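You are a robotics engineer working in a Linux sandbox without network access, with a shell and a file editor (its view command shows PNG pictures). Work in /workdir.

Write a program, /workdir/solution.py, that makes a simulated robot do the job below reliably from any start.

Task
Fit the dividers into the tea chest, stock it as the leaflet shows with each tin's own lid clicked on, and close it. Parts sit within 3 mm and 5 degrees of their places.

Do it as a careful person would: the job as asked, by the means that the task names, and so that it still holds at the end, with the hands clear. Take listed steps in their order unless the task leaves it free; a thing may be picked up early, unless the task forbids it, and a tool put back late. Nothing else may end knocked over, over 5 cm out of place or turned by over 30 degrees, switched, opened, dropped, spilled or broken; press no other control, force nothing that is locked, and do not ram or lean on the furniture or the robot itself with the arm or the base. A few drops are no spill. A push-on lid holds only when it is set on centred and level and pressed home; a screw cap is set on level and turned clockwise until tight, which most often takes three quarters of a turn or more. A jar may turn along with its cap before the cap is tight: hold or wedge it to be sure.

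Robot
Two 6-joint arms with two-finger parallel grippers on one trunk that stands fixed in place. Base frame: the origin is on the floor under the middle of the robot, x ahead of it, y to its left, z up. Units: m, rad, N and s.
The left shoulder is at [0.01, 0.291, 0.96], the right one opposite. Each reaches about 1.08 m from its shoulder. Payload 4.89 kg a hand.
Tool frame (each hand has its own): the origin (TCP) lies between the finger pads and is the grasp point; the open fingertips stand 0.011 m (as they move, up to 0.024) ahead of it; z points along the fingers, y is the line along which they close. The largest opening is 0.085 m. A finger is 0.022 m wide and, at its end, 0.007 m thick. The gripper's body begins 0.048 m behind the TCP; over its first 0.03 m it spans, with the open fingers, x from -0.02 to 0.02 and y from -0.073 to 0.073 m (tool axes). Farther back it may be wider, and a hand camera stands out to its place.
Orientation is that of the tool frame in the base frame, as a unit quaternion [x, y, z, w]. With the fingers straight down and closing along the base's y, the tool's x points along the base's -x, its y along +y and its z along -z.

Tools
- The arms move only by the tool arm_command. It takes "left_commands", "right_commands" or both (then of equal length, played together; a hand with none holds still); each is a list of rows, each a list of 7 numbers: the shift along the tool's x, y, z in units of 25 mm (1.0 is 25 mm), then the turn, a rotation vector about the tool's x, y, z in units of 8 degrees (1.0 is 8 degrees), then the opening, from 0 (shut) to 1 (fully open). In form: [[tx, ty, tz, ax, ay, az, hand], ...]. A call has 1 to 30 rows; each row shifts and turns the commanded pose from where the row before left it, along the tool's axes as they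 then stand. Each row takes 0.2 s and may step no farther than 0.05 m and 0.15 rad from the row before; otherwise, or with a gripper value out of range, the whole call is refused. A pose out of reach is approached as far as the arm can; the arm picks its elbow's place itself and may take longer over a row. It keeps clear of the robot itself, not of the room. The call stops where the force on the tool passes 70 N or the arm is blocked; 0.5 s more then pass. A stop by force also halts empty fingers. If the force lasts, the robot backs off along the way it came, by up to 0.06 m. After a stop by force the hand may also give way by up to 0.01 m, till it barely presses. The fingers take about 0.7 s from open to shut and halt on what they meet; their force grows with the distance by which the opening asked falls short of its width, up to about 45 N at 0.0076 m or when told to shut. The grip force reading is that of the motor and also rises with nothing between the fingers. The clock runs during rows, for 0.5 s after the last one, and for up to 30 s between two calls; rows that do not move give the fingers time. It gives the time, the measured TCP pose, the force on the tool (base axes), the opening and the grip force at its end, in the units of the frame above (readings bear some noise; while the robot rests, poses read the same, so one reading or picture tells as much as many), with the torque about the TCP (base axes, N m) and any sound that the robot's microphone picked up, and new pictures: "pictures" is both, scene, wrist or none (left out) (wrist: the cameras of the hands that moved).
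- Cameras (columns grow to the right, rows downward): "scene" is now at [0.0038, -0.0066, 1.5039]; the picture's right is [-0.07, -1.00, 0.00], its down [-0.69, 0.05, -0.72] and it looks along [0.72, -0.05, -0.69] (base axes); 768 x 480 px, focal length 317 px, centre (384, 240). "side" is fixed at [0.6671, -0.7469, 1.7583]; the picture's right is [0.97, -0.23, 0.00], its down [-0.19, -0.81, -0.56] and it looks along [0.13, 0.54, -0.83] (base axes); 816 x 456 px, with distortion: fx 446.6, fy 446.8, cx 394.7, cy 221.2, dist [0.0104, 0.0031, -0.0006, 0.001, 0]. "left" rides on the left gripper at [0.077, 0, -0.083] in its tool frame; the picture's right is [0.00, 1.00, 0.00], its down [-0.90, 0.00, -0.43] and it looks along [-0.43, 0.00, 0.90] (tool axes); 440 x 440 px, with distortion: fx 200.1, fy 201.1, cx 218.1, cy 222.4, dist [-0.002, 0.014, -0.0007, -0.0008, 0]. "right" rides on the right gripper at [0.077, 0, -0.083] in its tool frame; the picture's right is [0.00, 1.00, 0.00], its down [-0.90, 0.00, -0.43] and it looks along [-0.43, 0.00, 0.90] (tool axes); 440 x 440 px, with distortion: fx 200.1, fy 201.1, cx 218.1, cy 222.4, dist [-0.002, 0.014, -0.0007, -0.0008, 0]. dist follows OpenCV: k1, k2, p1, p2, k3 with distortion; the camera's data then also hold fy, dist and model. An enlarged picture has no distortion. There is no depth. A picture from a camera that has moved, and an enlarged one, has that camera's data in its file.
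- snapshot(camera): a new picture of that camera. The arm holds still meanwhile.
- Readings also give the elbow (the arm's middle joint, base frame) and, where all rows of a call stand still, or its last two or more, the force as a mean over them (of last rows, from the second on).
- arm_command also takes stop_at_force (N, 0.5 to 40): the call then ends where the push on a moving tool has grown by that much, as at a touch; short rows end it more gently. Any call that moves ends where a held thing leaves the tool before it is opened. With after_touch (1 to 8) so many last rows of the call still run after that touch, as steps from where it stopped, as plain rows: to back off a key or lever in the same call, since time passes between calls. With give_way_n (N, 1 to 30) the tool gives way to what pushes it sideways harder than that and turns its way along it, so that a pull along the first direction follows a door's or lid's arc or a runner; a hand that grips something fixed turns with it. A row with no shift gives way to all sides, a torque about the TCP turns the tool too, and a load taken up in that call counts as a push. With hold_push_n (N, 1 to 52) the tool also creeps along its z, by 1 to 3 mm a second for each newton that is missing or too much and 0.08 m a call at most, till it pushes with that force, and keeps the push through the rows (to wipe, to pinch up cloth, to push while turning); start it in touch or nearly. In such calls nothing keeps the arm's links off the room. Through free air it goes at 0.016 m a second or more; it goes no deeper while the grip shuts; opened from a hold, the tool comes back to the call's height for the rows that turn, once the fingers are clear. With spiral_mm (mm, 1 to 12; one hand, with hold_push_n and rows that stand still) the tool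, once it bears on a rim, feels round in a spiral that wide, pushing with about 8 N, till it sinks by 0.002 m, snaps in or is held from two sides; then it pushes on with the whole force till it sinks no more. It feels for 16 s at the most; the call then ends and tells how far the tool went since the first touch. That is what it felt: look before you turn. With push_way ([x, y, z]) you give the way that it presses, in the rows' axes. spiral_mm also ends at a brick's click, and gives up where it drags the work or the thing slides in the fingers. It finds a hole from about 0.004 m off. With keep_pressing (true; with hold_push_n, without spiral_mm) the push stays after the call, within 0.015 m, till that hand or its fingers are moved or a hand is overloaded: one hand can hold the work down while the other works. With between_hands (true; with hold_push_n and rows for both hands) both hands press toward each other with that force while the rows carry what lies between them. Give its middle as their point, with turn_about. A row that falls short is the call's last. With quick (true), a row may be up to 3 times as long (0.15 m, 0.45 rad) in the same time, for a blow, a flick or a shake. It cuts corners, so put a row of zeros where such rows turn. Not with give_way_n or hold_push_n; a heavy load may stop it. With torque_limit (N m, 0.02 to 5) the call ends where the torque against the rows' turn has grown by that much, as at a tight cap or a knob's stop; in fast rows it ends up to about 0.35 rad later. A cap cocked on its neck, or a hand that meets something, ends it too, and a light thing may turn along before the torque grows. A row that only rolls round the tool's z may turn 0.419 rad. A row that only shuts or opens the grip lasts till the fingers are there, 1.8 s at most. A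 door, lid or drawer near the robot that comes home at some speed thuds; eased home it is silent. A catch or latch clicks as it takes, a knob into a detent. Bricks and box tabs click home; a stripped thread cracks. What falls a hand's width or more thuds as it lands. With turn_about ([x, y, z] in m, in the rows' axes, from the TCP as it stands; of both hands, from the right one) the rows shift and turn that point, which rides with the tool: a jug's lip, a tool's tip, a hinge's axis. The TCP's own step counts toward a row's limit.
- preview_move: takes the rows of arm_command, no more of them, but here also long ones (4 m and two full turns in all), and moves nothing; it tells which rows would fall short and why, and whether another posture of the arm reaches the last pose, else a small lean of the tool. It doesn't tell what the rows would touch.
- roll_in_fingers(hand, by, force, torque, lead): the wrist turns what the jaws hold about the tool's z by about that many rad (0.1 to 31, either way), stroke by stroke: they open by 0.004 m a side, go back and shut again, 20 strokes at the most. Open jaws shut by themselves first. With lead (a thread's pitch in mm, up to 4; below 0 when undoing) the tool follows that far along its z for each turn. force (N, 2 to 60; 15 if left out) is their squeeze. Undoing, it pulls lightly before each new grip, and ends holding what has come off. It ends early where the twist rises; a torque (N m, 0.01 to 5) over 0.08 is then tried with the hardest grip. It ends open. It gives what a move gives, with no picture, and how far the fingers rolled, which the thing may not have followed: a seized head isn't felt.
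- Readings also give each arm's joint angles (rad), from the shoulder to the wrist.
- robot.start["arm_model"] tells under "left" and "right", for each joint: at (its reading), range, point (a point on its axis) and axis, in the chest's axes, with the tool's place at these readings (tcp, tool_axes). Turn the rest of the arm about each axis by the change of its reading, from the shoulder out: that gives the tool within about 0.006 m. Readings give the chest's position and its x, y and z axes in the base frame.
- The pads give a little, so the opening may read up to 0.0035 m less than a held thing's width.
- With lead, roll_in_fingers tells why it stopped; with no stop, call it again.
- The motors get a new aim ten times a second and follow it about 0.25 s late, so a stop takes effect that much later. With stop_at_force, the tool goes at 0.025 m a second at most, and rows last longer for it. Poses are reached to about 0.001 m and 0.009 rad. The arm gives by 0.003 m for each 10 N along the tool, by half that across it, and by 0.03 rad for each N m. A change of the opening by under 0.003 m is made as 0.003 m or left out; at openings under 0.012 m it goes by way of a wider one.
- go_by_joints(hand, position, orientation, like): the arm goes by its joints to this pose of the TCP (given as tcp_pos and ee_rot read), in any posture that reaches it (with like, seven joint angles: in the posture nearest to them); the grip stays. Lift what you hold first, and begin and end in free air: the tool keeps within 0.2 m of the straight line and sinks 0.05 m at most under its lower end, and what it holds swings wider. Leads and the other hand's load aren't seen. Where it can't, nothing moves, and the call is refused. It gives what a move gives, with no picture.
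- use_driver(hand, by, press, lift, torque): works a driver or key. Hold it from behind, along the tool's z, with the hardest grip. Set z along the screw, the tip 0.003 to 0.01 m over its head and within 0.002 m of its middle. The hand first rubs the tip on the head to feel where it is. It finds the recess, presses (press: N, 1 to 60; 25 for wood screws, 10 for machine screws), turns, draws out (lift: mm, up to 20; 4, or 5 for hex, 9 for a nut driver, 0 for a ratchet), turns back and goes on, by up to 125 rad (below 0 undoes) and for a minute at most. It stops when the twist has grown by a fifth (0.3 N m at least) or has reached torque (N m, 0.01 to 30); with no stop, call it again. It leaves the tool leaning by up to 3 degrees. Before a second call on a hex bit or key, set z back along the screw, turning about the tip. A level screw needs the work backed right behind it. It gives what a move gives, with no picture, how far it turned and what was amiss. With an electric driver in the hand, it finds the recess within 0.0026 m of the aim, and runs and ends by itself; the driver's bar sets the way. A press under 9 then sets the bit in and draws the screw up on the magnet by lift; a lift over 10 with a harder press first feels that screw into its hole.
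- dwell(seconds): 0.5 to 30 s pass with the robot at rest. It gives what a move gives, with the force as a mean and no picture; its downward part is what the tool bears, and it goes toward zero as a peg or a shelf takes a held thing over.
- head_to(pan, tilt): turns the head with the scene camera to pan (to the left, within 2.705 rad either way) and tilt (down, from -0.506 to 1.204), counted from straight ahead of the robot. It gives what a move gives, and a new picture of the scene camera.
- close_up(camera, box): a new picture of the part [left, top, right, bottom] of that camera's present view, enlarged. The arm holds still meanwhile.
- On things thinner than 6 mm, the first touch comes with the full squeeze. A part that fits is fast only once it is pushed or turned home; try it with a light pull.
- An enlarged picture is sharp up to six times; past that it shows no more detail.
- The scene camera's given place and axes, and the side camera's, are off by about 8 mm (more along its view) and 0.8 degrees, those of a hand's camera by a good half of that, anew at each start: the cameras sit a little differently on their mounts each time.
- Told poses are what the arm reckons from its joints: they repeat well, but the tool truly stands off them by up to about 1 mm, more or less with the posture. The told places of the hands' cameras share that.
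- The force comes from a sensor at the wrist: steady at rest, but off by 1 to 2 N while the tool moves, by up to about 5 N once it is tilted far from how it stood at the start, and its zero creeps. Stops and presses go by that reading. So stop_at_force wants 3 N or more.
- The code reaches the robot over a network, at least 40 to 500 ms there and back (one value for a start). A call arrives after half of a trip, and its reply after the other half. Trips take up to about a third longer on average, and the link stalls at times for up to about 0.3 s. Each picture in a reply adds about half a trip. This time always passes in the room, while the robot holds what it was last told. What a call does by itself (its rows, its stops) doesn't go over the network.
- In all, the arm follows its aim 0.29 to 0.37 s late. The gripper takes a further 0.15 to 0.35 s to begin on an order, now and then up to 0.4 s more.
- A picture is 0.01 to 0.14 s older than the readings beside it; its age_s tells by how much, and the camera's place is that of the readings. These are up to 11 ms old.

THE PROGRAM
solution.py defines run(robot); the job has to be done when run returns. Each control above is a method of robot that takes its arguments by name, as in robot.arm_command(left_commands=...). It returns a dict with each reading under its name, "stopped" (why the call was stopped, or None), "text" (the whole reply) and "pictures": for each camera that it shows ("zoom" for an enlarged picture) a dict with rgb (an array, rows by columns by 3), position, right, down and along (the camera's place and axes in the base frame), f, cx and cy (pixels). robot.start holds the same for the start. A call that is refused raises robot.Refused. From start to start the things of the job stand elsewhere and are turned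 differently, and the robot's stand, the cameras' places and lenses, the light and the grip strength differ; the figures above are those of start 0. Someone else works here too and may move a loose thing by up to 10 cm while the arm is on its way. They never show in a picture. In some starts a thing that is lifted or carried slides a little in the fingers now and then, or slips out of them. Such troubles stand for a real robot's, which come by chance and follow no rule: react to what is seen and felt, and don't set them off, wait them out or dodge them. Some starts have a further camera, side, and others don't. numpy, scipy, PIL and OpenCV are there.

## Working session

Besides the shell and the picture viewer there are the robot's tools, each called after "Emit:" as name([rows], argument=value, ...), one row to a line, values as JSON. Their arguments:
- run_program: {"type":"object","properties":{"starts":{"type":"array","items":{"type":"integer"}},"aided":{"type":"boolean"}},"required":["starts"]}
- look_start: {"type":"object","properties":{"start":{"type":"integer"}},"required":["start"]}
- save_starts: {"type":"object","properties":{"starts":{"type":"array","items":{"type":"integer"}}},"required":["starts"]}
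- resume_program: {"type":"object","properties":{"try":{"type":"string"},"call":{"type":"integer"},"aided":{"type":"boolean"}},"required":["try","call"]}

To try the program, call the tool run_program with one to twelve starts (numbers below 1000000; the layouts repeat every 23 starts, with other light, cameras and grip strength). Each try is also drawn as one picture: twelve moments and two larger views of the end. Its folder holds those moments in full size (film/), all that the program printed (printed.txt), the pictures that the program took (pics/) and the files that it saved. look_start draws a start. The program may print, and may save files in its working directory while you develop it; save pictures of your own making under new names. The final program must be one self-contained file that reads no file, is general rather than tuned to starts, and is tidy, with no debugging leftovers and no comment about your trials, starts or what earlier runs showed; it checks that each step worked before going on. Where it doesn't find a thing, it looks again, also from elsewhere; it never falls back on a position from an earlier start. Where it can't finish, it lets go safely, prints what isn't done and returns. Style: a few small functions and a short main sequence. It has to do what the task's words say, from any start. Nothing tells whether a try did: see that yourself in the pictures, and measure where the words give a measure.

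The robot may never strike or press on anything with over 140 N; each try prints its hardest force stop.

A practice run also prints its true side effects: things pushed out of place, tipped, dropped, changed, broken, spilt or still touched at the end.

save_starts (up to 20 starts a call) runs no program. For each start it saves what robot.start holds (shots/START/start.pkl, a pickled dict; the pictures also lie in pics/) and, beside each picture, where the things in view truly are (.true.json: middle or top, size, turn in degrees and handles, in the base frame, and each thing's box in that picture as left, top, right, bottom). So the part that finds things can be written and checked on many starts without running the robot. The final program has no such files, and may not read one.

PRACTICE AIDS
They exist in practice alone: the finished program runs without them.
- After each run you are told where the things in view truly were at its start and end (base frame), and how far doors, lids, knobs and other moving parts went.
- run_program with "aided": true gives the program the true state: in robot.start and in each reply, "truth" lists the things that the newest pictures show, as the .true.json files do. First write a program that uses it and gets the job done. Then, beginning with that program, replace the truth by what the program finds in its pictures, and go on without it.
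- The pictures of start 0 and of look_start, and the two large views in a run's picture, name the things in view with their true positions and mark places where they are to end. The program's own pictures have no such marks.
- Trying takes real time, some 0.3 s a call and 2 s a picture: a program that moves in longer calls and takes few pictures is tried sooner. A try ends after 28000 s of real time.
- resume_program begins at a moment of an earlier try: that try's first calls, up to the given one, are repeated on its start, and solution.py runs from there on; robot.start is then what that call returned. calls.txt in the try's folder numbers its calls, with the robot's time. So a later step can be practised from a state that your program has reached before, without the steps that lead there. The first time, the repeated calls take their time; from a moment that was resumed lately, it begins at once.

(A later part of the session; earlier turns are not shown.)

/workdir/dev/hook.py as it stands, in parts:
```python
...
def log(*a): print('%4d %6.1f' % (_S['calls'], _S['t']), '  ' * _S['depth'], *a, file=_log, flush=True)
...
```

Emit:
run_program(starts=[24,26,29,32,34,46], aided=true)

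```text
start 24: the program ran to its end; ended at 764 s after 371 calls; force stops 0; side effects: none; picture: runs/016_start24/film.png
truly, at the start (base frame, m): tea chest middle [0.873, 0.135, 0.777], turned 78.0 degrees; long divider middle [0.75, 0.461, 0.768], turned -99.0 degrees; short divider middle [0.65, 0.478, 0.768], turned -99.0 degrees; short divider middle [0.683, 0.472, 0.768], turned -99.0 degrees; short divider middle [0.717, 0.467, 0.768], turned -99.0 degrees; red tea tin middle [0.714, 0.256, 0.768], turned -137.0 degrees; green tea tin middle [1.022, -0.104, 0.768], turned 112.0 degrees; blue tea tin middle [0.618, -0.144, 0.768], turned -84.0 degrees; yellow tea tin middle [0.744, -0.162, 0.768], turned 151.0 degrees; teal tea bag carton middle [0.707, -0.068, 0.77], turned -54.0 degrees; white tea bag carton middle [0.634, 0.122, 0.77], turned -61.0 degrees; purple tea bag carton middle [0.727, 0.02, 0.77], turned 109.0 degrees; orange tea bag carton middle [1.036, -0.227, 0.77], turned -73.0 degrees; tea chest lid middle [0.895, 0.439, 0.757], turned -88.0 degrees; red tin lid middle [0.778, -0.261, 0.745], turned 141.0 degrees; green tin lid middle [0.733, 0.177, 0.745], turned 93.0 degrees
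truly, at the end (base frame, m): tea chest middle [0.876, 0.135, 0.777], turned 78.0 degrees; long divider middle [0.876, 0.135, 0.77], turned -102.0 degrees; short divider middle [0.864, 0.078, 0.77], turned 168.0 degrees; short divider middle [0.876, 0.134, 0.77], turned -12.0 degrees; short divider middle [0.889, 0.192, 0.77], turned 168.0 degrees; red tea tin middle [0.845, 0.109, 0.776], turned -114.0 degrees; green tea tin middle [0.865, 0.227, 0.776], turned 52.0 degrees; blue tea tin middle [0.83, 0.057, 0.776], turned -39.0 degrees; yellow tea tin middle [0.857, 0.164, 0.776], turned -159.0 degrees; teal tea bag carton middle [0.909, 0.159, 0.778], turned -102.0 degrees; white tea bag carton middle [0.884, 0.045, 0.778], turned -102.0 degrees; purple tea bag carton middle [0.92, 0.214, 0.778], turned 78.0 degrees; orange tea bag carton middle [0.896, 0.102, 0.778], turned -102.0 degrees; tea chest lid middle [0.876, 0.136, 0.826], turned -102.0 degrees; red tin lid middle [0.845, 0.109, 0.802], turned 151.0 degrees; green tin lid middle [0.865, 0.227, 0.802], turned 31.0 degrees

start 26: the program ran to its end; ended at 477 s after 195 calls; force stops 0; side effects: none; picture: runs/016_start26/film.png
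truly, at the start (base frame, m): tea chest middle [0.741, 0.222, 0.777], turned 82.0 degrees; long divider middle [0.775, 0.537, 0.768], turned -90.0 degrees; short divider middle [0.673, 0.538, 0.768], turned -90.0 degrees; short divider middle [0.707, 0.537, 0.768], turned -90.0 degrees; short divider middle [0.741, 0.537, 0.768], turned -90.0 degrees; red tea tin middle [0.678, -0.019, 0.768], turned 33.0 degrees; green tea tin middle [0.9, -0.154, 0.768], turned -1.0 degrees; blue tea tin middle [0.659, -0.3, 0.768], turned 145.0 degrees; yellow tea tin middle [0.797, -0.213, 0.768], turned 102.0 degrees; teal tea bag carton middle [0.85, 0.027, 0.77], turned 169.0 degrees; white tea bag carton middle [0.609, -0.119, 0.77], turned 100.0 degrees; purple tea bag carton middle [0.819, -0.339, 0.77], turned 55.0 degrees; orange tea bag carton middle [0.767, -0.087, 0.77], turned 82.0 degrees; tea chest lid middle [0.983, 0.546, 0.757], turned 17.0 degrees; red tin lid middle [0.992, -0.265, 0.745], turned 76.0 degrees; green tin lid middle [0.891, 0.241, 0.745], turned 17.0 degrees
truly, at the end (base frame, m): tea chest middle [0.881, 0.376, 0.786], turned 55.0 degrees; long divider middle [0.716, 0.215, 0.742], turned 135.0 degrees; short divider middle [0.673, 0.538, 0.768], turned -90.0 degrees; short divider middle [0.707, 0.537, 0.768], turned -90.0 degrees; short divider middle [0.828, 0.323, 0.793], turned 34.0 degrees; red tea tin middle [0.678, -0.019, 0.768], turned 33.0 degrees; green tea tin middle [0.9, -0.154, 0.768], turned -1.0 degrees; blue tea tin middle [0.659, -0.3, 0.768], turned 145.0 degrees; yellow tea tin middle [0.797, -0.213, 0.768], turned 102.0 degrees; teal tea bag carton middle [0.85, 0.027, 0.77], turned 169.0 degrees; white tea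 bag carton middle [0.609, -0.119, 0.77], turned 100.0 degrees; purple tea bag carton middle [0.819, -0.339, 0.77], turned 55.0 degrees; orange tea bag carton middle [0.767, -0.087, 0.77], turned 82.0 degrees; tea chest lid middle [0.983, 0.547, 0.757], turned 17.0 degrees; red tin lid middle [0.992, -0.265, 0.745], turned 76.0 degrees; green tin lid middle [0.872, 0.211, 0.745], turned 36.0 degrees
<run_path>.Trouble: the short divider 1 could not be fitted

start 29: the program ran to its end; ended at 825 s after 374 calls; force stops 0; side effects: none; picture: runs/016_start29/film.png
truly, at the start (base frame, m): tea chest middle [0.837, 0.113, 0.777], turned 148.0 degrees; long divider middle [0.793, 0.427, 0.768], turned -99.0 degrees; short divider middle [0.692, 0.443, 0.768], turned -99.0 degrees; short divider middle [0.726, 0.438, 0.768], turned -99.0 degrees; short divider middle [0.759, 0.432, 0.768], turned -99.0 degrees; red tea tin middle [0.627, -0.132, 0.768], turned -93.0 degrees; green tea tin middle [0.617, -0.25, 0.768], turned -133.0 degrees; blue tea tin middle [1.021, -0.185, 0.768], turned -31.0 degrees; yellow tea tin middle [0.75, -0.264, 0.768], turned 107.0 degrees; teal tea bag carton middle [1.036, -0.107, 0.77], turned -83.0 degrees; white tea bag carton middle [0.906, -0.303, 0.77], turned 35.0 degrees; purple tea bag carton middle [0.7, -0.064, 0.77], turned -8.0 degrees; orange tea bag carton middle [0.685, -0.41, 0.77], turned -117.0 degrees; tea chest lid middle [0.932, 0.448, 0.757], turned -76.0 degrees; red tin lid middle [0.945, -0.417, 0.745], turned -54.0 degrees; green tin lid middle [0.704, -0.158, 0.745], turned -68.0 degrees
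truly, at the end (base frame, m): tea chest middle [0.834, 0.112, 0.777], turned 146.0 degrees; long divider middle [0.833, 0.112, 0.77], turned 146.0 degrees; short divider middle [0.786, 0.145, 0.77], turned -123.0 degrees; short divider middle [0.833, 0.112, 0.77], turned -124.0 degrees; short divider middle [0.882, 0.08, 0.77], turned -124.0 degrees; red tea tin middle [0.838, 0.074, 0.776], turned 155.0 degrees; green tea tin middle [0.747, 0.137, 0.776], turned -126.0 degrees; blue tea tin middle [0.889, 0.041, 0.776], turned -23.0 degrees; yellow tea tin middle [0.792, 0.105, 0.776], turned 152.0 degrees; teal tea bag carton middle [0.824, 0.15, 0.778], turned -34.0 degrees; white tea bag carton middle [0.92, 0.087, 0.778], turned 57.0 degrees; purple tea bag carton middle [0.775, 0.186, 0.778], turned -34.0 degrees; orange tea bag carton middle [0.873, 0.118, 0.778], turned -124.0 degrees; tea chest lid middle [0.834, 0.112, 0.826], turned -34.0 degrees; red tin lid middle [0.838, 0.074, 0.802], turned 56.0 degrees; green tin lid middle [0.747, 0.137, 0.802], turned -64.0 degrees

start 32: the program ran to its end; ended at 1122 s after 465 calls; force stops 0; side effects: none; picture: runs/016_start32/film.png
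truly, at the start (base frame, m): tea chest middle [0.887, 0.079, 0.777], turned -91.0 degrees; long divider middle [0.785, 0.365, 0.768], turned -89.0 degrees; short divider middle [0.683, 0.363, 0.768], turned -89.0 degrees; short divider middle [0.717, 0.363, 0.768], turned -89.0 degrees; short divider middle [0.751, 0.364, 0.768], turned -89.0 degrees; red tea tin middle [0.842, -0.158, 0.768], turned 105.0 degrees; green tea tin middle [0.735, 0.074, 0.768], turned 132.0 degrees; blue tea tin middle [0.972, -0.398, 0.768], turned 56.0 degrees; yellow tea tin middle [0.767, -0.387, 0.768], turned -90.0 degrees; teal tea bag carton middle [0.676, -0.056, 0.77], turned 162.0 degrees; white tea bag carton middle [1.032, -0.129, 0.77], turned 156.0 degrees; purple tea bag carton middle [0.731, -0.245, 0.77], turned -88.0 degrees; orange tea bag carton middle [0.718, -0.474, 0.77], turned 132.0 degrees; tea chest lid middle [1.008, 0.424, 0.757], turned -176.0 degrees; red tin lid middle [0.937, -0.285, 0.745], turned 165.0 degrees; green tin lid middle [1.034, -0.237, 0.745], turned 45.0 degrees
truly, at the end (base frame, m): tea chest middle [0.887, 0.08, 0.777], turned -91.0 degrees; long divider middle [0.887, 0.08, 0.77], turned -91.0 degrees; short divider middle [0.886, 0.022, 0.77], turned -1.0 degrees; short divider middle [0.887, 0.08, 0.77], turned -1.0 degrees; short divider middle [0.888, 0.137, 0.77], turned -1.0 degrees; red tea tin middle [0.915, 0.109, 0.776], turned 161.0 degrees; green tea tin middle [0.91, -0.003, 0.776], turned 100.0 degrees; blue tea tin middle [0.917, 0.164, 0.776], turned 114.0 degrees; yellow tea tin middle [0.918, 0.052, 0.776], turned -79.0 degrees; teal tea bag carton middle [0.676, -0.056, 0.77], turned 162.0 degrees; white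 tea bag carton middle [1.03, -0.117, 0.77], turned 138.0 degrees; purple tea bag carton middle [0.731, -0.245, 0.77], turned -88.0 degrees; orange tea bag carton middle [0.718, -0.474, 0.77], turned 132.0 degrees; tea chest lid middle [1.008, 0.424, 0.757], turned -176.0 degrees; red tin lid middle [0.909, 0.105, 0.806], turned 162.0 degrees; green tin lid middle [0.91, -0.003, 0.802], turned 56.0 degrees
<run_path>.Trouble: the red tin lid could not be fitted

start 34: the program ran to its end; ended at 750 s after 286 calls; force stops 0; side effects: none; picture: runs/016_start34/film.png
truly, at the start (base frame, m): tea chest middle [0.744, 0.072, 0.777], turned -152.0 degrees; long divider middle [0.732, 0.32, 0.768], turned -76.0 degrees; short divider middle [0.633, 0.296, 0.768], turned -76.0 degrees; short divider middle [0.666, 0.304, 0.768], turned -76.0 degrees; short divider middle [0.699, 0.312, 0.768], turned -76.0 degrees; red tea tin middle [0.856, -0.134, 0.768], turned 100.0 degrees; green tea tin middle [0.954, -0.423, 0.768], turned 1.0 degrees; blue tea tin middle [0.74, -0.141, 0.768], turned -91.0 degrees; yellow tea tin middle [0.794, -0.333, 0.768], turned -12.0 degrees; teal tea bag carton middle [0.643, -0.121, 0.77], turned 60.0 degrees; white tea bag carton middle [0.7, -0.277, 0.77], turned -21.0 degrees; purple tea bag carton middle [0.673, -0.36, 0.77], turned -37.0 degrees; orange tea bag carton middle [0.669, -0.453, 0.77], turned 20.0 degrees; tea chest lid middle [0.851, 0.395, 0.757], turned -89.0 degrees; red tin lid middle [0.823, -0.248, 0.745], turned 105.0 degrees; green tin lid middle [0.936, 0.064, 0.745], turned 80.0 degrees
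truly, at the end (base frame, m): tea chest middle [0.744, 0.073, 0.777], turned -152.0 degrees; long divider middle [0.743, 0.073, 0.77], turned -152.0 degrees; short divider middle [0.693, 0.046, 0.77], turned -62.0 degrees; short divider middle [0.744, 0.072, 0.77], turned -62.0 degrees; short divider middle [0.795, 0.1, 0.77], turned -62.0 degrees; red tea tin middle [0.856, -0.134, 0.768], turned 100.0 degrees; green tea tin middle [0.679, 0.007, 0.776], turned -118.0 degrees; blue tea tin middle [0.832, 0.088, 0.776], turned -48.0 degrees; yellow tea tin middle [0.794, -0.333, 0.768], turned -12.0 degrees; teal tea bag carton middle [0.643, -0.121, 0.77], turned 60.0 degrees; white tea bag carton middle [0.7, -0.277, 0.77], turned -21.0 degrees; purple tea bag carton middle [0.673, -0.36, 0.77], turned -37.0 degrees; orange tea bag carton middle [0.669, -0.453, 0.77], turned 20.0 degrees; tea chest lid middle [0.851, 0.395, 0.757], turned -89.0 degrees; red tin lid middle [0.823, -0.248, 0.745], turned 105.0 degrees; green tin lid middle [0.936, 0.064, 0.745], turned 80.0 degrees
<run_path>.Trouble: the green tea tin could not be fitted

start 46: the program ran to its end; ended at 614 s after 261 calls; force stops 0; side effects: none; picture: runs/016_start46/film.png
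truly, at the start (base frame, m): tea chest middle [0.788, 0.068, 0.777], turned -10.0 degrees; long divider middle [0.78, 0.322, 0.768], turned -101.0 degrees; short divider middle [0.68, 0.342, 0.768], turned -101.0 degrees; short divider middle [0.714, 0.335, 0.768], turned -101.0 degrees; short divider middle [0.747, 0.329, 0.768], turned -101.0 degrees; red tea tin middle [0.986, 0.108, 0.768], turned 157.0 degrees; green tea tin middle [0.806, -0.309, 0.768], turned -64.0 degrees; blue tea tin middle [0.953, -0.533, 0.768], turned -168.0 degrees; yellow tea tin middle [0.707, -0.375, 0.768], turned -111.0 degrees; teal tea bag carton middle [0.795, -0.094, 0.77], turned 114.0 degrees; white tea bag carton middle [0.705, -0.206, 0.77], turned -81.0 degrees; purple tea bag carton middle [1.021, -0.331, 0.77], turned -22.0 degrees; orange tea bag carton middle [0.799, -0.529, 0.77], turned -147.0 degrees; tea chest lid middle [1.067, 0.326, 0.757], turned 134.0 degrees; red tin lid middle [1.104, -0.459, 0.745], turned -172.0 degrees; green tin lid middle [0.914, -0.094, 0.745], turned 131.0 degrees
truly, at the end (base frame, m): tea chest middle [0.79, 0.069, 0.777], turned -10.0 degrees; long divider middle [0.854, 0.49, 0.762], turned 165.0 degrees; short divider middle [0.681, 0.343, 0.768], turned -101.0 degrees; short divider middle [0.715, 0.337, 0.768], turned -101.0 degrees; short divider middle [0.747, 0.331, 0.768], turned -101.0 degrees; red tea tin middle [0.986, 0.108, 0.768], turned 157.0 degrees; green tea tin middle [0.806, -0.309, 0.768], turned -64.0 degrees; blue tea tin middle [0.953, -0.533, 0.768], turned -168.0 degrees; yellow tea tin middle [0.707, -0.375, 0.768], turned -111.0 degrees; teal tea bag carton middle [0.795, -0.094, 0.77],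 turned 114.0 degrees; white tea bag carton middle [0.705, -0.206, 0.77], turned -81.0 degrees; purple tea bag carton middle [1.021, -0.331, 0.77], turned -22.0 degrees; orange tea bag carton middle [0.799, -0.529, 0.77], turned -147.0 degrees; tea chest lid middle [1.067, 0.326, 0.757], turned 134.0 degrees; red tin lid middle [1.104, -0.459, 0.745], turned -172.0 degrees; green tin lid middle [0.914, -0.094, 0.745], turned 131.0 degrees
<run_path>.Trouble: the long divider could not be fitted
```

```bash
cd /workdir && cut -c1-190 runs/016_start24/log.txt | grep -v ' see \[' | head -150
```

```text
   4    6.8  survey 
   5    6.8  survey -> []
  24   59.7  solve_mounts -> [873.4 135.5 37.0 yaw 77.8 tilt 0.0] worst 0.7 n 9
  24   59.7  mark_votes -> [0.0, -1.5]
  24   59.7  survey 
  25   59.7  survey -> []
  26   59.7  lay_out -> long short short short blue green red yellow blue green red yellow orange teal white purple tea
  26   59.7  fit long divider cpu 20 pics 14
  26   59.7    take long divider[748.2 461.4 28.0 yaw -99.1 tilt 0.0]
  26   59.7      best -> left cost 1.7 tilt 0 open 20 final True
  29   78.5      best -> left cost 1.3 tilt 0 open 20 final True
  31   85.6      feel -> short 0.5 err [ 0.3  0.3 -0.3] 0.35
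  32   87.5    take -> opening 4.0 force 23.3 grip [-28.7 0.0 21.4 yaw -0.0 tilt 180.0]
  32   87.5    set_down long divider
  32   87.5      lowest -> tool [867.3 107.5 51.4 yaw 77.8 tilt 0.0] drop 0.0 final True
  35   91.3      grip change [ 1.5 -0.  -0.6] turn -0.2
  35   91.3      lowest -> tool [867.5 108.5 50.9 yaw 77.8 tilt 0.2] drop 0.0 final True
  37   97.3      STOP stopped in row 18 (left hand): the force on the tool changed by as much as was asked; the comma [0.8, -0.8, 1.8] [0.1, 0.5, -0.1]
  37   97.3      feel -> short 44.3 err [ 1.   0.3 44.2] 0.38
  38   98.7      lowest -> tool [867.5 108.5 50.9 yaw 77.8 tilt 0.2] drop 0.0 final True
  41  100.1      grip change [ 0.4 -0.  -4.4] turn -8.3
  41  100.1      lowest -> tool [869.0 111.6 50.2 yaw 78.0 tilt 8.4] drop 0.0 final True
  43  108.9      feel -> short 2.6 err [ 0.1 -0.3  2.6] 0.41
  45  112.5    set_down -> [874.2 134.9 29.8 yaw -102.2 tilt 0.3]
  46  112.5    offset -> 0.5 mm 0.0 deg; in chest [-0.1 -0.5 -7.0 yaw -180.0 tilt 0.0] TRUE [874. 135.  30.] yaw -102.0 tilt 0
  46  112.5  fit short divider 1 cpu 22 pics 20
  46  112.5    take short divider 1[716.6 466.5 28.0 yaw -99.2 tilt 0.0]
  46  112.5      best -> left cost 1.5 tilt 0 open 20 final True
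  49  119.1      best -> left cost 1.5 tilt 0 open 20 final True
  51  121.7      best -> left cost 1.5 tilt 0 open 20 final True
  53  127.3      feel -> short 1.2 err [ 0.3 -0.5 -1.1] 0.28
  54  129.3    take -> opening 4.0 force 24.3 grip [-29.5 0.0 20.7 yaw 180.0 tilt 180.0]
  54  129.3    set_down short divider 1
  54  129.3      lowest -> tool [832.9 84.6 50.7 yaw -12.0 tilt 0.0] drop 0.0 final True
  58  134.5      grip change [ 0.5  0.  -3.2] turn -1.5
  58  134.5      lowest -> tool [833.9 84.9 48.2 yaw -12.1 tilt 1.5] drop 0.0 final True
  60  143.4      STOP stopped in row 30 (left hand): the force on the tool changed by as much as was asked; the comma [0.8, 0.1, 1.5] [0.3, 0.7, 0.3]
  60  143.4      feel -> short 5.0 err [ 0.9 -0.6  4.9] 0.39
  62  147.0    set_down -> [862.7 78.3 30.0 yaw -11.9 tilt 0.4]
  63  147.0    offset -> 0.0 mm 0.3 deg; in chest [-58.0 0.0 -7.0 yaw -89.7 tilt 0.0] TRUE [863.  78.  30.] yaw 168.0 tilt 0
  63  147.0  fit short divider 2 cpu 24 pics 26
  63  147.0    take short divider 2[683.5 472.4 28.0 yaw 80.8 tilt 0.0]
  63  147.0      best -> left cost 1.6 tilt 0 open 20 final True
  66  154.0      best -> left cost 1.4 tilt 0 open 20 final True
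  68  159.8      feel -> short 0.3 err [-0.2 -0.  -0.3] 0.16
  69  161.8    take -> opening 4.0 force 23.5 grip [-29.0 0.0 21.5 yaw -0.0 tilt 180.0]
  69  161.8    set_down short divider 2
  69  161.8      lowest -> tool [846.4 141.5 51.5 yaw -11.9 tilt 0.0] drop 0.0 final True
  73  166.8      grip change [-0.2 -0.  -2.3] turn -1.5
  73  166.8      lowest -> tool [846.7 141.4 49.9 yaw -11.8 tilt 1.5] drop 0.0 final True
  75  175.6      feel -> short 4.0 err [ 0.7 -0.2  4. ] 0.35
  77  179.6    set_down -> [875.6 135.2 30.1 yaw 168.1 tilt 0.3]
  78  179.6    offset -> 0.1 mm 0.3 deg; in chest [0.1 0.0 -7.0 yaw 90.3 tilt 0.0] TRUE [876. 135.  30.] yaw -12.0 tilt 0
  78  179.6  fit short divider 3 cpu 25 pics 31
  78  179.6    take short divider 3[717.4 467.1 28.0 yaw 80.8 tilt 0.0]
  78  179.6      best -> left cost 1.6 tilt 0 open 20 final True
  81  186.2      best -> left cost 1.4 tilt 0 open 20 final True
  83  191.7      feel -> short 2.0 err [-1.5 -0.5  1.2] 0.26
  84  193.6    take -> opening 4.0 force 24.2 grip [-28.3 0.0 23.1 yaw -0.0 tilt 180.0]
  84  193.6    set_down short divider 3
  84  193.6      lowest -> tool [859.2 198.3 53.1 yaw -11.9 tilt 0.0] drop 0.0 final True
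  85  195.9      STOP stopped in row 7 (left hand): the held thing left the tool; the commanded pose is now the measu [0.3, 0.6, -0.2] [-0.4, 0.1, 0.4]
  85  195.9      set_down TROUBLE the short divider 3 slipped out
  85  195.9    recover short divider 3 cpu 26 pics 32
  87  199.4      survey 
  89  203.0      survey -> ['short divider 3']
  89  203.0      seek short divider 3(array([763.5, 391.9,  92.6]),)
 101  225.8        mark_votes -> [0.0, -0.81]
 101  225.8      seek -> [721.0 458.2 40.2 yaw 82.0 tilt 0.4]TRUE [721. 458.  40.] yaw -98.0 tilt 0
 101  225.8    take short divider 3[721.0 458.2 40.2 yaw 82.0 tilt 0.4]
 101  225.8      best -> left cost 1.6 tilt 0 open 20 final True
 104  233.3      best -> left cost 1.5 tilt 0 open 20 final True
 106  238.9      feel -> short 0.1 err [0.1 0.  0.1] 0.24
 107  240.9    take -> opening 4.0 force 24.1 grip [-28.9 -0.0 21.9 yaw -180.0 tilt 180.0]
 107  240.9    set_down short divider 3
 107  240.9      lowest -> tool [858.6 198.4 51.9 yaw -11.9 tilt 0.0] drop 0.0 final True
 111  245.7      grip change [ 0.4  0.  -1.9] turn -1.2
 111  245.7      lowest -> tool [859.8 198.0 50.7 yaw -11.9 tilt 1.2] drop 0.0 final True
 113  254.5      feel -> short 4.0 err [ 1.  -0.3  3.8] 0.35
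 115  258.3    set_down -> [888.4 191.9 30.0 yaw -11.9 tilt 0.3]
 116  258.3    offset -> 0.4 mm 0.4 deg; in chest [58.4 0.1 -7.0 yaw -89.6 tilt 0.0] TRUE [888. 192.  30.] yaw 168.0 tilt 0
 116  258.3  fit blue tea tin cpu 36 pics 44
 116  258.3    take blue tea tin[620.3 -146.5 28.0 yaw -40.9 tilt 0.0]
 116  258.3      best -> left cost 2.8 tilt 0 open 62 final True
 119  267.5      best -> left cost 2.8 tilt 0 open 62 final True
 121  274.4      feel -> short 0.4 err [-0.4  0.1  0.2] 0.31
 122  276.6    take -> opening 46.1 force 22.1 grip [6.7 -0.0 35.9 yaw -150.0 tilt 180.0]
 122  276.6    set_down blue tea tin
 122  276.6      lowest -> tool [835.4 60.3 74.8 yaw 33.0 tilt 0.0] drop 3.0 final True
 126  280.6      grip change [0. 0. 0.] turn 0.0
 126  280.6      lowest -> tool [835.1 60.6 74.8 yaw 33.1 tilt 0.0] drop 3.0 final True
 128  289.3      feel -> short 0.7 err [ 0.5  0.1 -0.4] 0.12
 130  292.2    set_down -> [830.0 57.0 34.9 yaw 3.1 tilt 0.1]
 132  292.2    offset -> 0.5 mm 0.3 deg; in chest [-85.9 28.0 -1.0 yaw -75.3 tilt 0.0] TRUE [830.  57.  36.] yaw -38.0 tilt 0
 132  292.2  fit green tea tin cpu 41 pics 50
 132  292.2    take green tea tin[1026.0 -103.6 28.0 yaw 169.7 tilt 0.0]
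 132  292.2      best -> right cost 14.6 tilt 30 open 62 final False
 136  304.7      best -> right cost 14.3 tilt 30 open 62 final False
 138  310.8      feel -> short 0.4 err [ 0.  -0.3 -0.3] 0.41
 139  312.9    take -> opening 45.5 force 27.9 grip [6.0 -0.0 25.5 yaw 33.7 tilt 150.0]
 139  312.9    set_down green tea tin
 139  312.9      lowest -> tool [712.7 98.0 53.1 yaw 15.0 tilt 30.0] drop 0.0 final False
 140  317.7      lowest -> tool [712.7 98.0 53.1 yaw 15.0 tilt 30.0] drop 0.0 final False
 141  320.1      feel -> short 2.6 err [-0.4 -0.7  2.4] 0.35
 143  324.3    set_down -> [719.6 99.3 27.9 yaw 165.3 tilt 0.1]
 143  324.3    take green tea tin[719.6 99.3 27.9 yaw 165.3 tilt 0.1]
 143  324.3      best -> left cost 2.8 tilt 0 open 62 final True
 147  338.2      best -> left cost 2.8 tilt 0 open 62 final True
 149  345.4      feel -> short 0.7 err [-0.3  0.4 -0.5] 0.20
 150  347.6    take -> opening 46.1 force 22.4 grip [6.9 -0.0 35.1 yaw 15.0 tilt 180.0]
 150  347.6    set_down green tea tin
 150  347.6      lowest -> tool [869.0 219.7 74.8 yaw -56.9 tilt 0.0] drop 3.7 final True
 154  351.8      grip change [0. 0. 0.] turn 0.0
 154  351.8      lowest -> tool [869.8 219.6 74.8 yaw -56.9 tilt 0.0] drop 3.7 final True
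 156  360.6      feel -> short 1.4 err [ 0.7 -0.1 -1.1] 0.42
 158  363.6    set_down -> [866.9 225.4 33.5 yaw 107.9 tilt 0.3]
 160  363.6    offset -> 1.3 mm 5.5 deg; in chest [87.4 27.5 -1.0 yaw 20.5 tilt 0.0] TRUE [867. 226.  36.] yaw 53.0 tilt 0
 160  363.6  fit red tea tin cpu 48 pics 57
 160  363.6    take red tea tin[715.9 257.1 28.0 yaw -93.1 tilt 0.0]
 160  363.6      best -> left cost 2.3 tilt 0 open 62 final True
 163  370.6      best -> left cost 2.3 tilt 0 open 62 final True
 165  377.0      feel -> short 0.5 err [-0.1  0.4 -0.2] 0.42
 166  379.2    take -> opening 46.1 force 21.9 grip [-0.2 0.0 35.4 yaw -150.0 tilt 180.0]
 166  379.2    set_down red tea tin
 166  379.2      lowest -> tool [842.2 112.8 74.8 yaw -41.8 tilt 0.0] drop 3.4 final True
 170  382.4      grip change [0. 0. 0.] turn -0.0
 170  382.4      lowest -> tool [841.6 113.5 74.8 yaw -41.9 tilt 0.0] drop 3.4 final True
 172  391.1      feel -> short 1.4 err [-0.8 -0.2  1.2] 0.18
 174  394.0    set_down -> [841.1 113.2 35.7 yaw -71.9 tilt 0.2]
 176  394.0    offset -> 0.8 mm 4.1 deg; in chest [-28.7 29.1 -1.0 yaw -160.9 tilt 0.0] TRUE [841. 113.  36.] yaw -111.0 tilt 0
 176  394.0  fit yellow tea tin cpu 52 pics 63
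 176  394.0    take yellow tea tin[748.0 -164.4 28.0 yaw 69.6 tilt 0.0]
 176  394.0      best -> left cost 3.1 tilt 10 open 62 final True
 179  402.2      best -> left cost 3.0 tilt 10 open 62 final True
 181  408.7      feel -> short 1.0 err [ 0.2  0.1 -1. ] 0.23
 182  410.9    take -> opening 46.1 force 27.6 grip [6.3 0.0 36.4 yaw 75.2 tilt 170.0]
 182  410.9    set_down yellow tea tin
 182  410.9      lowest -> tool [853.6 169.6 76.4 yaw 18.1 tilt 10.0] drop 3.5 final True
 186  415.4      grip change [0. 0. 0.] turn -0.0
 186  415.4      lowest -> tool [853.5 169.1 76.4 yaw 18.0 tilt 10.0] drop 3.5 final True
 188  423.8      feel -> short 1.4 err [ 0.2  0.7 -1.2] 0.12
 190  426.9    set_down -> [853.8 169.8 33.4 yaw 123.1 tilt 0.1]
 192  426.9    offset -> 0.4 mm 0.0 deg; in chest [29.1 28.1 -1.0 yaw 45.0 tilt 0.0] TRUE [854. 170.  36.] yaw -158.0 tilt 0
 192  426.9  fit blue tin lid cpu 57 pics 69
 192  426.9    take blue tin lid[822.8 -340.6 5.5 yaw 130.3 tilt 0.0]
 192  426.9      best -> right cost 8.1 tilt 10 open 68 final True
 196  439.4      best -> right cost 8.1 tilt 10 open 68 final True
 198  444.9      feel -> short 0.4 err [0.3 0.2 0.2] 0.30
 199  446.9    take -> opening 51.7 force 27.7 grip [7.0 -0.0 18.4 yaw 45.4 tilt 170.0]
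 199  446.9    set_down blue tin lid
```

View /workdir/runs/016_start24/film.png

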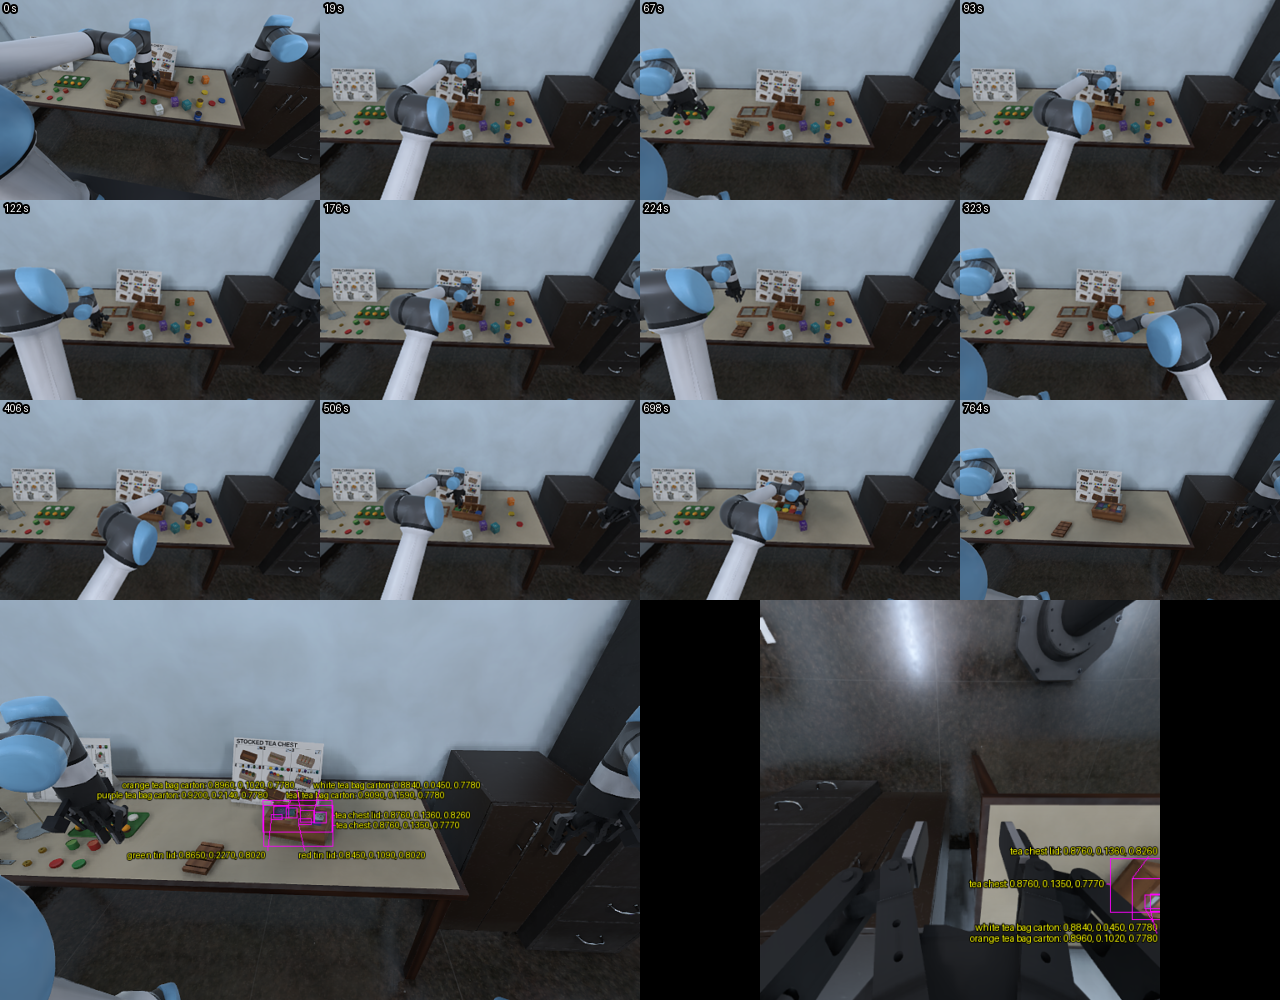

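```bash
cd /workdir && cat > dev/lg <<'EOF'
#!/bin/bash
# lg RUN from to [grep -v pattern]
awk -v a=${2:-0} -v b=${3:-99999} '$1+0>=a && $1+0<=b || $1!~/^[0-9]+$/' /workdir/runs/$1*/log.txt | grep -vE "${4:-NOTHING}" | sed -E 's/^ *([0-9]+) +[0-9.]+ +/\1 /; s/ tilt 0\.0//g; s/ tilt 0$//; s/stopped in row ([0-9]+) \([a-z ]+\): /r\1 /; s/the force on the tool changed by as much as was asked; the comma/touch/; s/ +/ /g; s/final True/F/; s/tea bag //; s/ yaw / y/g; s/ tilt / t/g' | cut -c1-${W:-170}
EOF
chmod +x dev/lg; dev/lg 016_start24 199 999 'see|best|lowest|set_down|take [a-z]' 
```

```text
199 take -> opening 51.7 force 27.7 grip [7.0 -0.0 18.4 y45.4 t170.0]
203 grip change [-0.7 -0. 1.1] turn 1.3
205 feel -> short 0.6 err [0.4 0.3 0.3] 0.21
209 offset -> 0.9 mm 0.3 deg; in chest [-86.1 29.2 25.5 y104.7] 
212 STOP r9 touch [0.7, -0.3, 0.5] [0.1, 0.4, 2.1]
212 feel -> short 3.0 err [ 0.6 -0. 3. ] 0.11
213 heard: snap
215 press -> height 65.6 for 68.0 snaps 1
215 fit green tin lid cpu 60 pics 75
221 feel -> short 0.9 err [0.3 0. 0.8] 0.20
222 take -> opening 52.0 force 23.1 grip [0.5 0.0 20.1 y-149.6 t170.0]
226 grip change [-0.5 0. 2. ] turn 1.6
228 feel -> short 0.9 err [ 0.5 -0.1 0.7] 0.23
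232 offset -> 2.8 mm 1.6 deg; in chest [89.0 27.9 25.5 y-148.4] TRUE [867. 227. 63.] y31.0
235 STOP r8 touchn [0.0, -0.3, 1.7] [-0.5, 0.6, 0.4]
235 feel -> short 2.8 err [ 0.9 -0.5 2.7] 0.18
236 heard: snap
238 press -> height 65.9 for 68.0 snaps 1
238 fit red tin lid cpu 65 pics 81
244 feel -> short 0.7 err [ 0.5 -0.4 -0.1] 0.37
245 take -> opening 50.4 force 27.2 grip [7.0 0.0 17.9 y-46.8 t160.0]
249 grip change [0. 0. 0.] turn -0.0
251 feel -> short 2.4 err [ 0.5 -0.4 2.3] 0.23
255 offset -> 1.0 mm 0.8 deg; in chest [-28.3 29.2 25.5 y150.8] TRUE [841. 113. 63.] y154.0
258 STOP r8 touch [0.5, -0.5, 0.1] [-0.5, -0.6, 2.1]
258 feel -> short 2.3 err [-0.1 0.1 2.3] 0.14
259 heard: snap
261 press -> height 65.2 for 68.0 snaps 2
261 fit yellow tin lid cpu 69 pics 87
266 feel -> short 0.2 err [-0.2 -0.1 -0.1] 0.28
267 take -> opening 50.4 force 27.5 grip [6.4 -0.0 18.3 y-103.1 t150.0]
271 grip change [0. 0. 0.] turn -0.0
273 feel -> short 1.1 err [ 0.7 -0.1 -0.7] 0.13
277 offset -> 1.3 mm 3.2 deg; in chest [30.0 28.7 25.5 y-146.8] 
280 STOP r8 touch [0.7, -0.3, 0.4] [-0.2, -0.6, 1.7]
280 feel -> short 2.4 err [ 0.3 -0.6 2.3] 0.24
281 heard: snap
283 press -> height 65.0 for 68.0 snaps 3
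283 fit orange carton cpu 72 pics 93
288 feel -> short 0.6 err [ 0.2 -0.4 0.4] 0.25
289 take -> opening 48.8 force 5.7 grip [-0.7 0.0 43.7 y-90.0 t150.0]
293 grip change [0. 0. 0.] turn -0.0
295 feel -> short 0.5 err [-0.3 -0.1 -0.3] 0.12
299 offset -> 2.7 mm 0.4 deg; in chest [-28.2 -26.4 1.0 y-179.6] TRUE [896. 102. 38.] y-102.0
299 fit teal carton cpu 73 pics 99
305 feel -> short 1.6 err [-0.1 -1.5 0.6] 0.60
306 take -> opening 48.4 force 7.1 grip [-13.4 -0.0 40.2 y-180.0 t180.0]
310 grip change [0. 0. 0.] turn 0.0
312 feel -> short 0.8 err [0.1 0.3 0.8] 0.48
316 offset -> 2.3 mm 0.0 deg; in chest [30.4 -27.2 1.0 y-90.0] TRUE [909. 159. 38.] y-102.0
316 fit white carton cpu 74 pics 105
321 feel -> short 0.4 err [-0.3 -0.3 -0. ] 0.50
322 take -> opening 48.4 force 7.7 grip [4.0 -0.0 44.3 y-0.0 t170.0]
328 grip change [-0.8 -0. 0.9] turn 1.2
330 feel -> short 1.2 err [-0.6 -0.6 0.7] 0.29
336 offset -> 1.9 mm 0.1 deg; in chest [-86.5 -27.2 1.0 y89.9] TRUE [884. 45. 38.] y-102.0
336 fit purple carton cpu 79 pics 115
341 feel -> short 0.7 err [-0.7 -0.1 0.2] 0.49
342 take -> opening 48.8 force 5.8 grip [-12.4 0.0 42.6 y-90.0 t180.0]
348 grip change [0. 0. 0.] turn 0.0
350 feel -> short 0.5 err [ 0.1 -0. -0.5] 0.26
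356 offset -> 2.4 mm 0.2 deg; in chest [86.3 -26.7 1.0 y-179.8] TRUE [920. 214. 38.] y78.0
356 fit tea chest lid cpu 84 pics 125
361 feel -> short 0.5 err [-0.1 -0. -0.5] 0.29
362 take -> opening 23.9 force 27.8 grip [0.1 -0.0 25.5 y75.0 t180.0]
365 grip change [0. 0. 0.] turn 0.0
367 feel -> short 1.4 err [0.5 0.4 1.3] 0.13
370 offset -> 0.2 mm 0.0 deg; in chest [0.2 0.2 50.0 y-0.0] TRUE [876. 136. 86.] y-102.0
371 END cpu 85 pics 129
```

```bash
cd /workdir && dev/lg 016_start26 20 200 'best|take [a-z]' | head -120
```

```text
24 solve_mounts -> [741.3 222.4 37.0 y82.0] worst 1.0 n 9
24 mark_votes -> [0.0, -1.02]
24 survey 
25 survey -> []
26 lay_out -> long short short short blue green red yellow blue green red yellow orange teal white purple tea
26 fit long divider cpu 20 pics 14
29 see [13] rack [724.9 536.8 0.0 y-90.6] moved 0.4 0.1 fill 0.58 edges 0.85 
29 see [13] rack [725.0 536.8 0.0 y-90.6] moved 4.4 0.0 fill 0.58 edges 0.86 
29 see [13] rack [725.0 536.8 0.0 y-90.6] moved 4.4 0.0 fill 0.58 edges 0.86 
29 see [13] rack [724.9 536.8 0.0 y-90.6] moved 4.4 0.0 fill 0.58 edges 0.85 
29 see [13] rack [724.9 536.8 0.0 y-90.6] moved 4.4 0.0 fill 0.58 edges 0.85 
29 see [13] long divider [776.0 537.0 28.0 y-90.6] moved 0.7 0.0 fill 0.97 edges 0.95 TRUE [775. 537. 28.] y-90.0
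31 feel -> short 1.2 err [-0.7 0. 0.9] 0.13
32 take -> opening 4.0 force 34.7 grip [-29.0 0.0 22.8 y-0.0 t180.0]
32 set_down long divider
32 lowest -> tool [737.2 193.7 52.8 y82.0] drop 0.0 F
34 see [14] tea chest [741.5 221.4 37.0 y82.0] moved 1.0 0.1 fill 0.97 edges 0.72 TRUE [741. 222. 37.] y82.0
35 see [14, 15] long divider [740.2 221.0 111.3 y-97.9 t0.3] moved 1.4 0.0 fill 0.92 edges 0.69 TRUE [740. 222. 111.] y-98.0
35 grip change [0. 0. 0.] turn 0.0
35 lowest -> tool [737.4 192.7 52.8 y82.0] drop 0.0 F
37 feel -> short 2.0 err [-0.5 -0.2 1.9] 0.73
39 set_down -> [741.0 221.5 30.3 y-97.9 t0.7]
40 see [16] tea chest [741.3 220.2 37.0 y82.1] moved 1.2 0.0 fill 0.73 edges 0.72 TRUE [741. 221. 37.] y82.0
40 see [16] long divider [741.2 220.2 30.0 y-97.9] moved 0.1 0.1 fill 0.94 edges 0.97 TRUE [741. 221. 30.] y-98.0
40 offset -> 0.1 mm 0.1 deg; in chest [-0.0 0.1 -7.0 y-179.9] TRUE [741. 221. 30.] y-98.0
40 fit short divider 1 cpu 23 pics 18
43 see [17] rack [724.9 536.5 0.0 y-90.6] moved 0.3 0.0 fill 0.65 edges 0.82 
43 see [17] short divider 1 [742.0 536.3 28.0 y-90.6] moved 0.1 0.0 fill 0.97 edges 0.78 TRUE [741. 537. 28.] y-90.0
45 feel -> short 0.6 err [ 0.3 -0.4 -0.4] 0.18
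46 take -> opening 4.0 force 34.9 grip [-29.4 -0.0 21.5 y-0.0 t180.0]
46 set_down short divider 1
46 lowest -> tool [704.1 166.9 51.5 y-7.9] drop 0.0 F
48 see [18] tea chest [741.5 220.3 37.0 y82.0] moved 0.2 0.0 fill 0.67 edges 0.59 TRUE [741. 221. 37.] y82.0
50 see [19, 20] short divider 1 [732.3 162.7 114.4 y172.1 t0.8] moved 4.7 0.6 fill 0.82 edges 0.65 TRUE [734. 163. 110.] y172.0
50 grip change [ 0.9 0. -4.7] turn -0.6
50 lowest -> tool [705.3 166.8 47.1 y-8.0 t0.6] drop 0.0 F
52 STOP r14 touch [-1.8, -0.3, 0.4] [-0.4, 0.3, -0.2]
52 feel -> short 51.8 err [-0.2 -0.4 51.8] 0.27
53 lowest -> tool [705.3 166.8 47.1 y-8.0 t0.6] drop 0.0 F
55 see [21] tea chest [742.8 220.1 37.0 y82.5] moved 1.3 0.5 fill 0.68 edges 0.57 TRUE [742. 220. 37.] y83.0
57 see [22, 23] short divider 1 [732.2 163.4 112.1 y171.7 t4.8] moved 1.5 4.9 fill 0.70 edges 0.64 TRUE [733. 164. 113.] y172.0 t11
57 grip change [ 0.7 0. -1.3] turn -4.9
57 lowest -> tool [709.2 166.0 48.2 y-7.5 t5.6] drop 0.0 F
59 STOP r16 touch [-1.1, 0.2, 0.7] [-0.1, 0.1, 0.1]
59 feel -> short 45.6 err [-0.4 -0.1 45.6] 0.54
60 lowest -> tool [709.2 166.0 48.2 y-7.5 t5.6] drop 0.0 F
62 see [24] tea chest [743.3 220.0 37.0 y82.4] moved 0.5 0.1 fill 0.75 edges 0.71 TRUE [743. 220. 37.] y83.0
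64 see [25, 26] short divider 1 [738.9 162.2 115.0 y172.4 t5.6] moved 5.5 6.1 fill 0.77 edges 0.58 TRUE [736. 163. 117.] y172.0 t14
64 grip change [-2.8 -0. -4.8] turn -6.1
64 lowest -> tool [708.1 166.2 46.7 y-7.6 t11.7] drop 0.0 F
66 STOP r16 touch [0.5, -0.8, 0.0] [-0.1, -0.1, -0.1]
66 feel -> short 48.5 err [ 1.3 0. 48.5] 0.18
67 lowest -> tool [883.1 367.2 38.7 y-15.0 t11.7] drop 0.0 final False
68 lowest -> tool [883.1 367.2 38.7 y-15.0 t11.7] drop 0.0 final False
70 STOP r9 touchn [-1.3, -1.3, 4.7] [-0.1, 0.0, -0.1]
70 feel -> short 14.7 err [ 2. 0.1 14.6] 0.78
71 set_down TROUBLE the short divider 1 met something on its way down
71 recover short divider 1 cpu 25 pics 28
72 STOP r3 touchn [0.4, -0.1, 1.8] [0.2, 0.0, -0.1]
72 feel -> short 12.7 err [-0.3 -0.1 12.7] 0.36
74 survey 
76 survey -> ['short divider 1']
76 seek short divider 1(array([911.8, 360.5, 34.8]),)
82 see [28, 29, 30] short divider 1 [911.6 358.5 54.2 y-18.3 t100.2] moved 5.2 2.6 fill 0.31 edges 0.25 TRUE [905. 362. 66.] y162.0 t33
82 see [28, 29, 30] short divider 1 [911.7 358.3 54.4 y-18.2 t100.9] moved 5.3 1.9 fill 0.32 edges 0.24 TRUE [905. 362. 66.] y162.0 t33
82 see [28, 29, 30] short divider 1 [909.2 362.7 52.1 y-18.3 t85.9] moved 3.3 1.5 fill 0.33 edges 0.24 TRUE [905. 362. 66.] y162.0 t33
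82 see [28, 29, 30] short divider 1 [911.5 363.6 48.4 y-18.1 t90.4] moved 7.5 5.7 fill 0.28 edges 0.25 TRUE [905. 362. 66.] y162.0 t33
90 see [32, 33, 34] short divider 1 [910.5 354.7 53.2 y-18.3 t55.8] moved 4.5 5.6 fill 0.44 edges 0.34 TRUE [905. 362. 66.] y162.0 t33
90 see [32, 33, 34] short divider 1 [911.1 350.8 49.3 y-18.0 t54.3] moved 8.6 4.3 fill 0.43 edges 0.34 TRUE [905. 362. 66.] y162.0 t33
90 see [32, 33, 34] short divider 1 [910.5 354.7 53.1 y161.7 t124.2] moved 4.4 4.0 fill 0.44 edges 0.34 TRUE [905. 362. 66.] y162.0 t33
90 see [32, 33, 34] short divider 1 [911.1 350.3 48.8 y162.0 t124.4] moved 9.2 4.1 fill 0.41 edges 0.33 TRUE [905. 362. 66.] y162.0 t33
99 see [36, 37, 38] short divider 1 [904.3 -395.9 53.1 y-70.3 t28.8] moved 2.5 2.4 fill -0.34 edges 0.17 TRUE [905. 362. 66.] y162.0 t33
99 see [36, 37, 38] short divider 1 [904.3 -395.8 53.2 y-70.3 t28.8] moved 2.5 2.5 fill -0.34 edges 0.17 TRUE [905. 362. 66.] y162.0 t33
99 see [36, 37, 38] short divider 1 [927.9 -406.3 51.4 y-61.1 t77.6] moved 7.7 2.9 fill -0.37 edges 0.11 TRUE [905. 362. 66.] y162.0 t33
99 see [36, 37, 38] short divider 1 [928.4 -404.2 50.7 y-61.7 t75.3] moved 8.2 1.2 fill -0.49 edges 0.11 TRUE [905. 362. 66.] y162.0 t33
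108 see [40, 41, 42] short divider 1 [930.5 454.5 44.4 y73.9 t4.5] moved 3.1 3.6 fill 0.89 edges 0.70 TRUE [905. 362. 66.] y162.0 t33
108 see [40, 41, 42] short divider 1 [930.5 454.5 44.4 y73.9 t4.3] moved 3.1 3.7 fill 0.89 edges 0.70 TRUE [905. 362. 66.] y162.0 t33
108 see [40, 41, 42] short divider 1 [917.4 371.7 13.9 y-122.8 t90.6] moved 4.1 2.1 fill 0.35 edges 0.17 TRUE [905. 362. 66.] y162.0 t33
108 see [40, 41, 42] short divider 1 [922.6 366.0 7.9 y-120.4 t88.9] moved 13.1 5.2 fill 0.35 edges 0.16 TRUE [905. 362. 66.] y162.0 t33
108 mark_votes -> [0.0, -1.86]
108 seek -> [930.5 454.5 44.4 y73.9 t4.5]TRUE [905. 362. 66.] y162.0 t33
111 see [43] short divider 1 [929.8 451.3 44.4 y74.0 t4.5] moved 3.3 0.0 fill 0.97 edges 0.86 TRUE [905. 362. 66.] y162.0 t33
113 feel -> short 0.6 err [-0.1 -0.1 0.6] 0.06
114 take -> opening 4.0 force 35.6 grip [-29.1 0.0 22.4 y180.0 t180.0]
114 set_down short divider 1
114 lowest -> tool [706.8 166.3 52.4 y-7.6] drop 0.0 F
116 see [44] tea chest [744.8 219.9 37.0 y82.6] moved 1.5 0.1 fill -0.53 edges 0.02 TRUE [881. 376. 46.] y55.0 t4
118 see [45, 46] tea chest [743.4 222.2 37.0 y82.0] moved 2.3 0.4 fill -0.54 edges 0.03 TRUE [881. 376. 46.] y55.0 t4
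118 see [45, 46] tea chest [878.0 303.2 37.0 y-89.9] moved 2.2 3.1 fill 0.49 edges 0.07 TRUE [881. 376. 46.] y55.0 t4
118 see [45, 46] tea chest [850.1 323.0 37.0 y-81.8] moved 36.3 5.0 fill 0.27 edges 0.08 TRUE [881. 376. 46.] y55.0 t4
118 see [45, 46] tea chest [870.5 314.3 37.0 y-80.8] moved 10.4 2.0 fill 0.43 edges 0.08 TRUE [881. 376. 46.] y55.0 t4
118 see [45, 46] tea chest [851.3 311.6 37.0 y-77.6] moved 26.8 5.2 fill 0.27 edges 0.09 TRUE [881. 376. 46.] y55.0 t4
118 set_down TROUBLE the tea chest is not where it was
118 recover short divider 1 cpu 39 pics 48
120 STOP r3 touchn [-0.9, 0.3, 0.7] [-0.3, 0.0, 0.2]
120 feel -> short 0.9 err [ 0.4 -0.6 0.6] 0.11
122 survey 
124 survey -> ['short divider 1']
124 seek short divider 1(array([736.2, 162.3, 22.7]),)
130 see [48, 49, 50] short divider 1 [722.9 164.3 22.3 y172.4 t0.4] moved 0.6 2.0 fill 0.95 edges 0.64 TRUE [825. 320. 54.] y33.0 t98
130 see [48, 49, 50] short divider 1 [723.0 164.3 22.3 y172.4 t0.4] moved 0.6 2.0 fill 0.95 edges 0.66 TRUE [825. 320. 54.] y33.0 t98
130 see [48, 49, 50] short divider 1 [738.2 162.3 22.4 y-7.6 t0.4] moved 0.7 2.6 fill 0.95 edges 0.65 TRUE [825. 320. 54.] y33.0 t98
130 see [48, 49, 50] short divider 1 [739.3 162.2 22.3 y-7.6 t0.4] moved 0.7 2.6 fill 0.94 edges 0.65 TRUE [825. 320. 54.] y33.0 t98
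130 mark_votes -> [-0.84, -0.77]
130 seek -> [723.0 164.3 22.3 y172.4 t179.6]TRUE [825. 320. 54.] y33.0 t98
130 recover short divider 1 cpu 43 pics 52
130 survey 
132 survey -> ['short divider 1']
132 seek short divider 1(array([723. , 164.3, 22.3]),)
138 see [52, 53, 54] short divider 1 [706.9 166.5 21.7 y-7.5 t0.3] moved 0.4 1.7 fill 0.95 edges 0.69 TRUE [825. 320. 54.] y33.0 t98
138 see [52, 53, 54] short divider 1 [707.0 166.5 21.8 y-7.5 t0.3] moved 0.4 1.7 fill 0.95 edges 0.69 TRUE [825. 320. 54.] y33.0 t98
138 see [52, 53, 54] short divider 1 [638.5 175.6 21.6 y172.5 t0.3] moved 3.7 1.0 fill 0.82 edges 0.61 TRUE [825. 320. 54.] y33.0 t98
138 see [52, 53, 54] short divider 1 [638.0 175.7 21.6 y172.5 t0.3] moved 3.1 1.0 fill 0.82 edges 0.61 TRUE [825. 320. 54.] y33.0 t98
138 mark_votes -> [-0.85, -0.72]
138 seek -> [706.9 166.5 21.7 y-7.5 t179.7]TRUE [825. 320. 54.] y33.0 t98
138 recover short divider 1 cpu 47 pics 56
138 survey 
140 survey -> ['short divider 1']
140 seek short divider 1(array([706.9, 166.5, 21.7]),)
146 see [56, 57, 58] short divider 1 [706.6 166.5 22.0 y172.5 t0.6] moved 0.7 2.0 fill 0.95 edges 0.70 TRUE [825. 320. 54.] y33.0 t98
```

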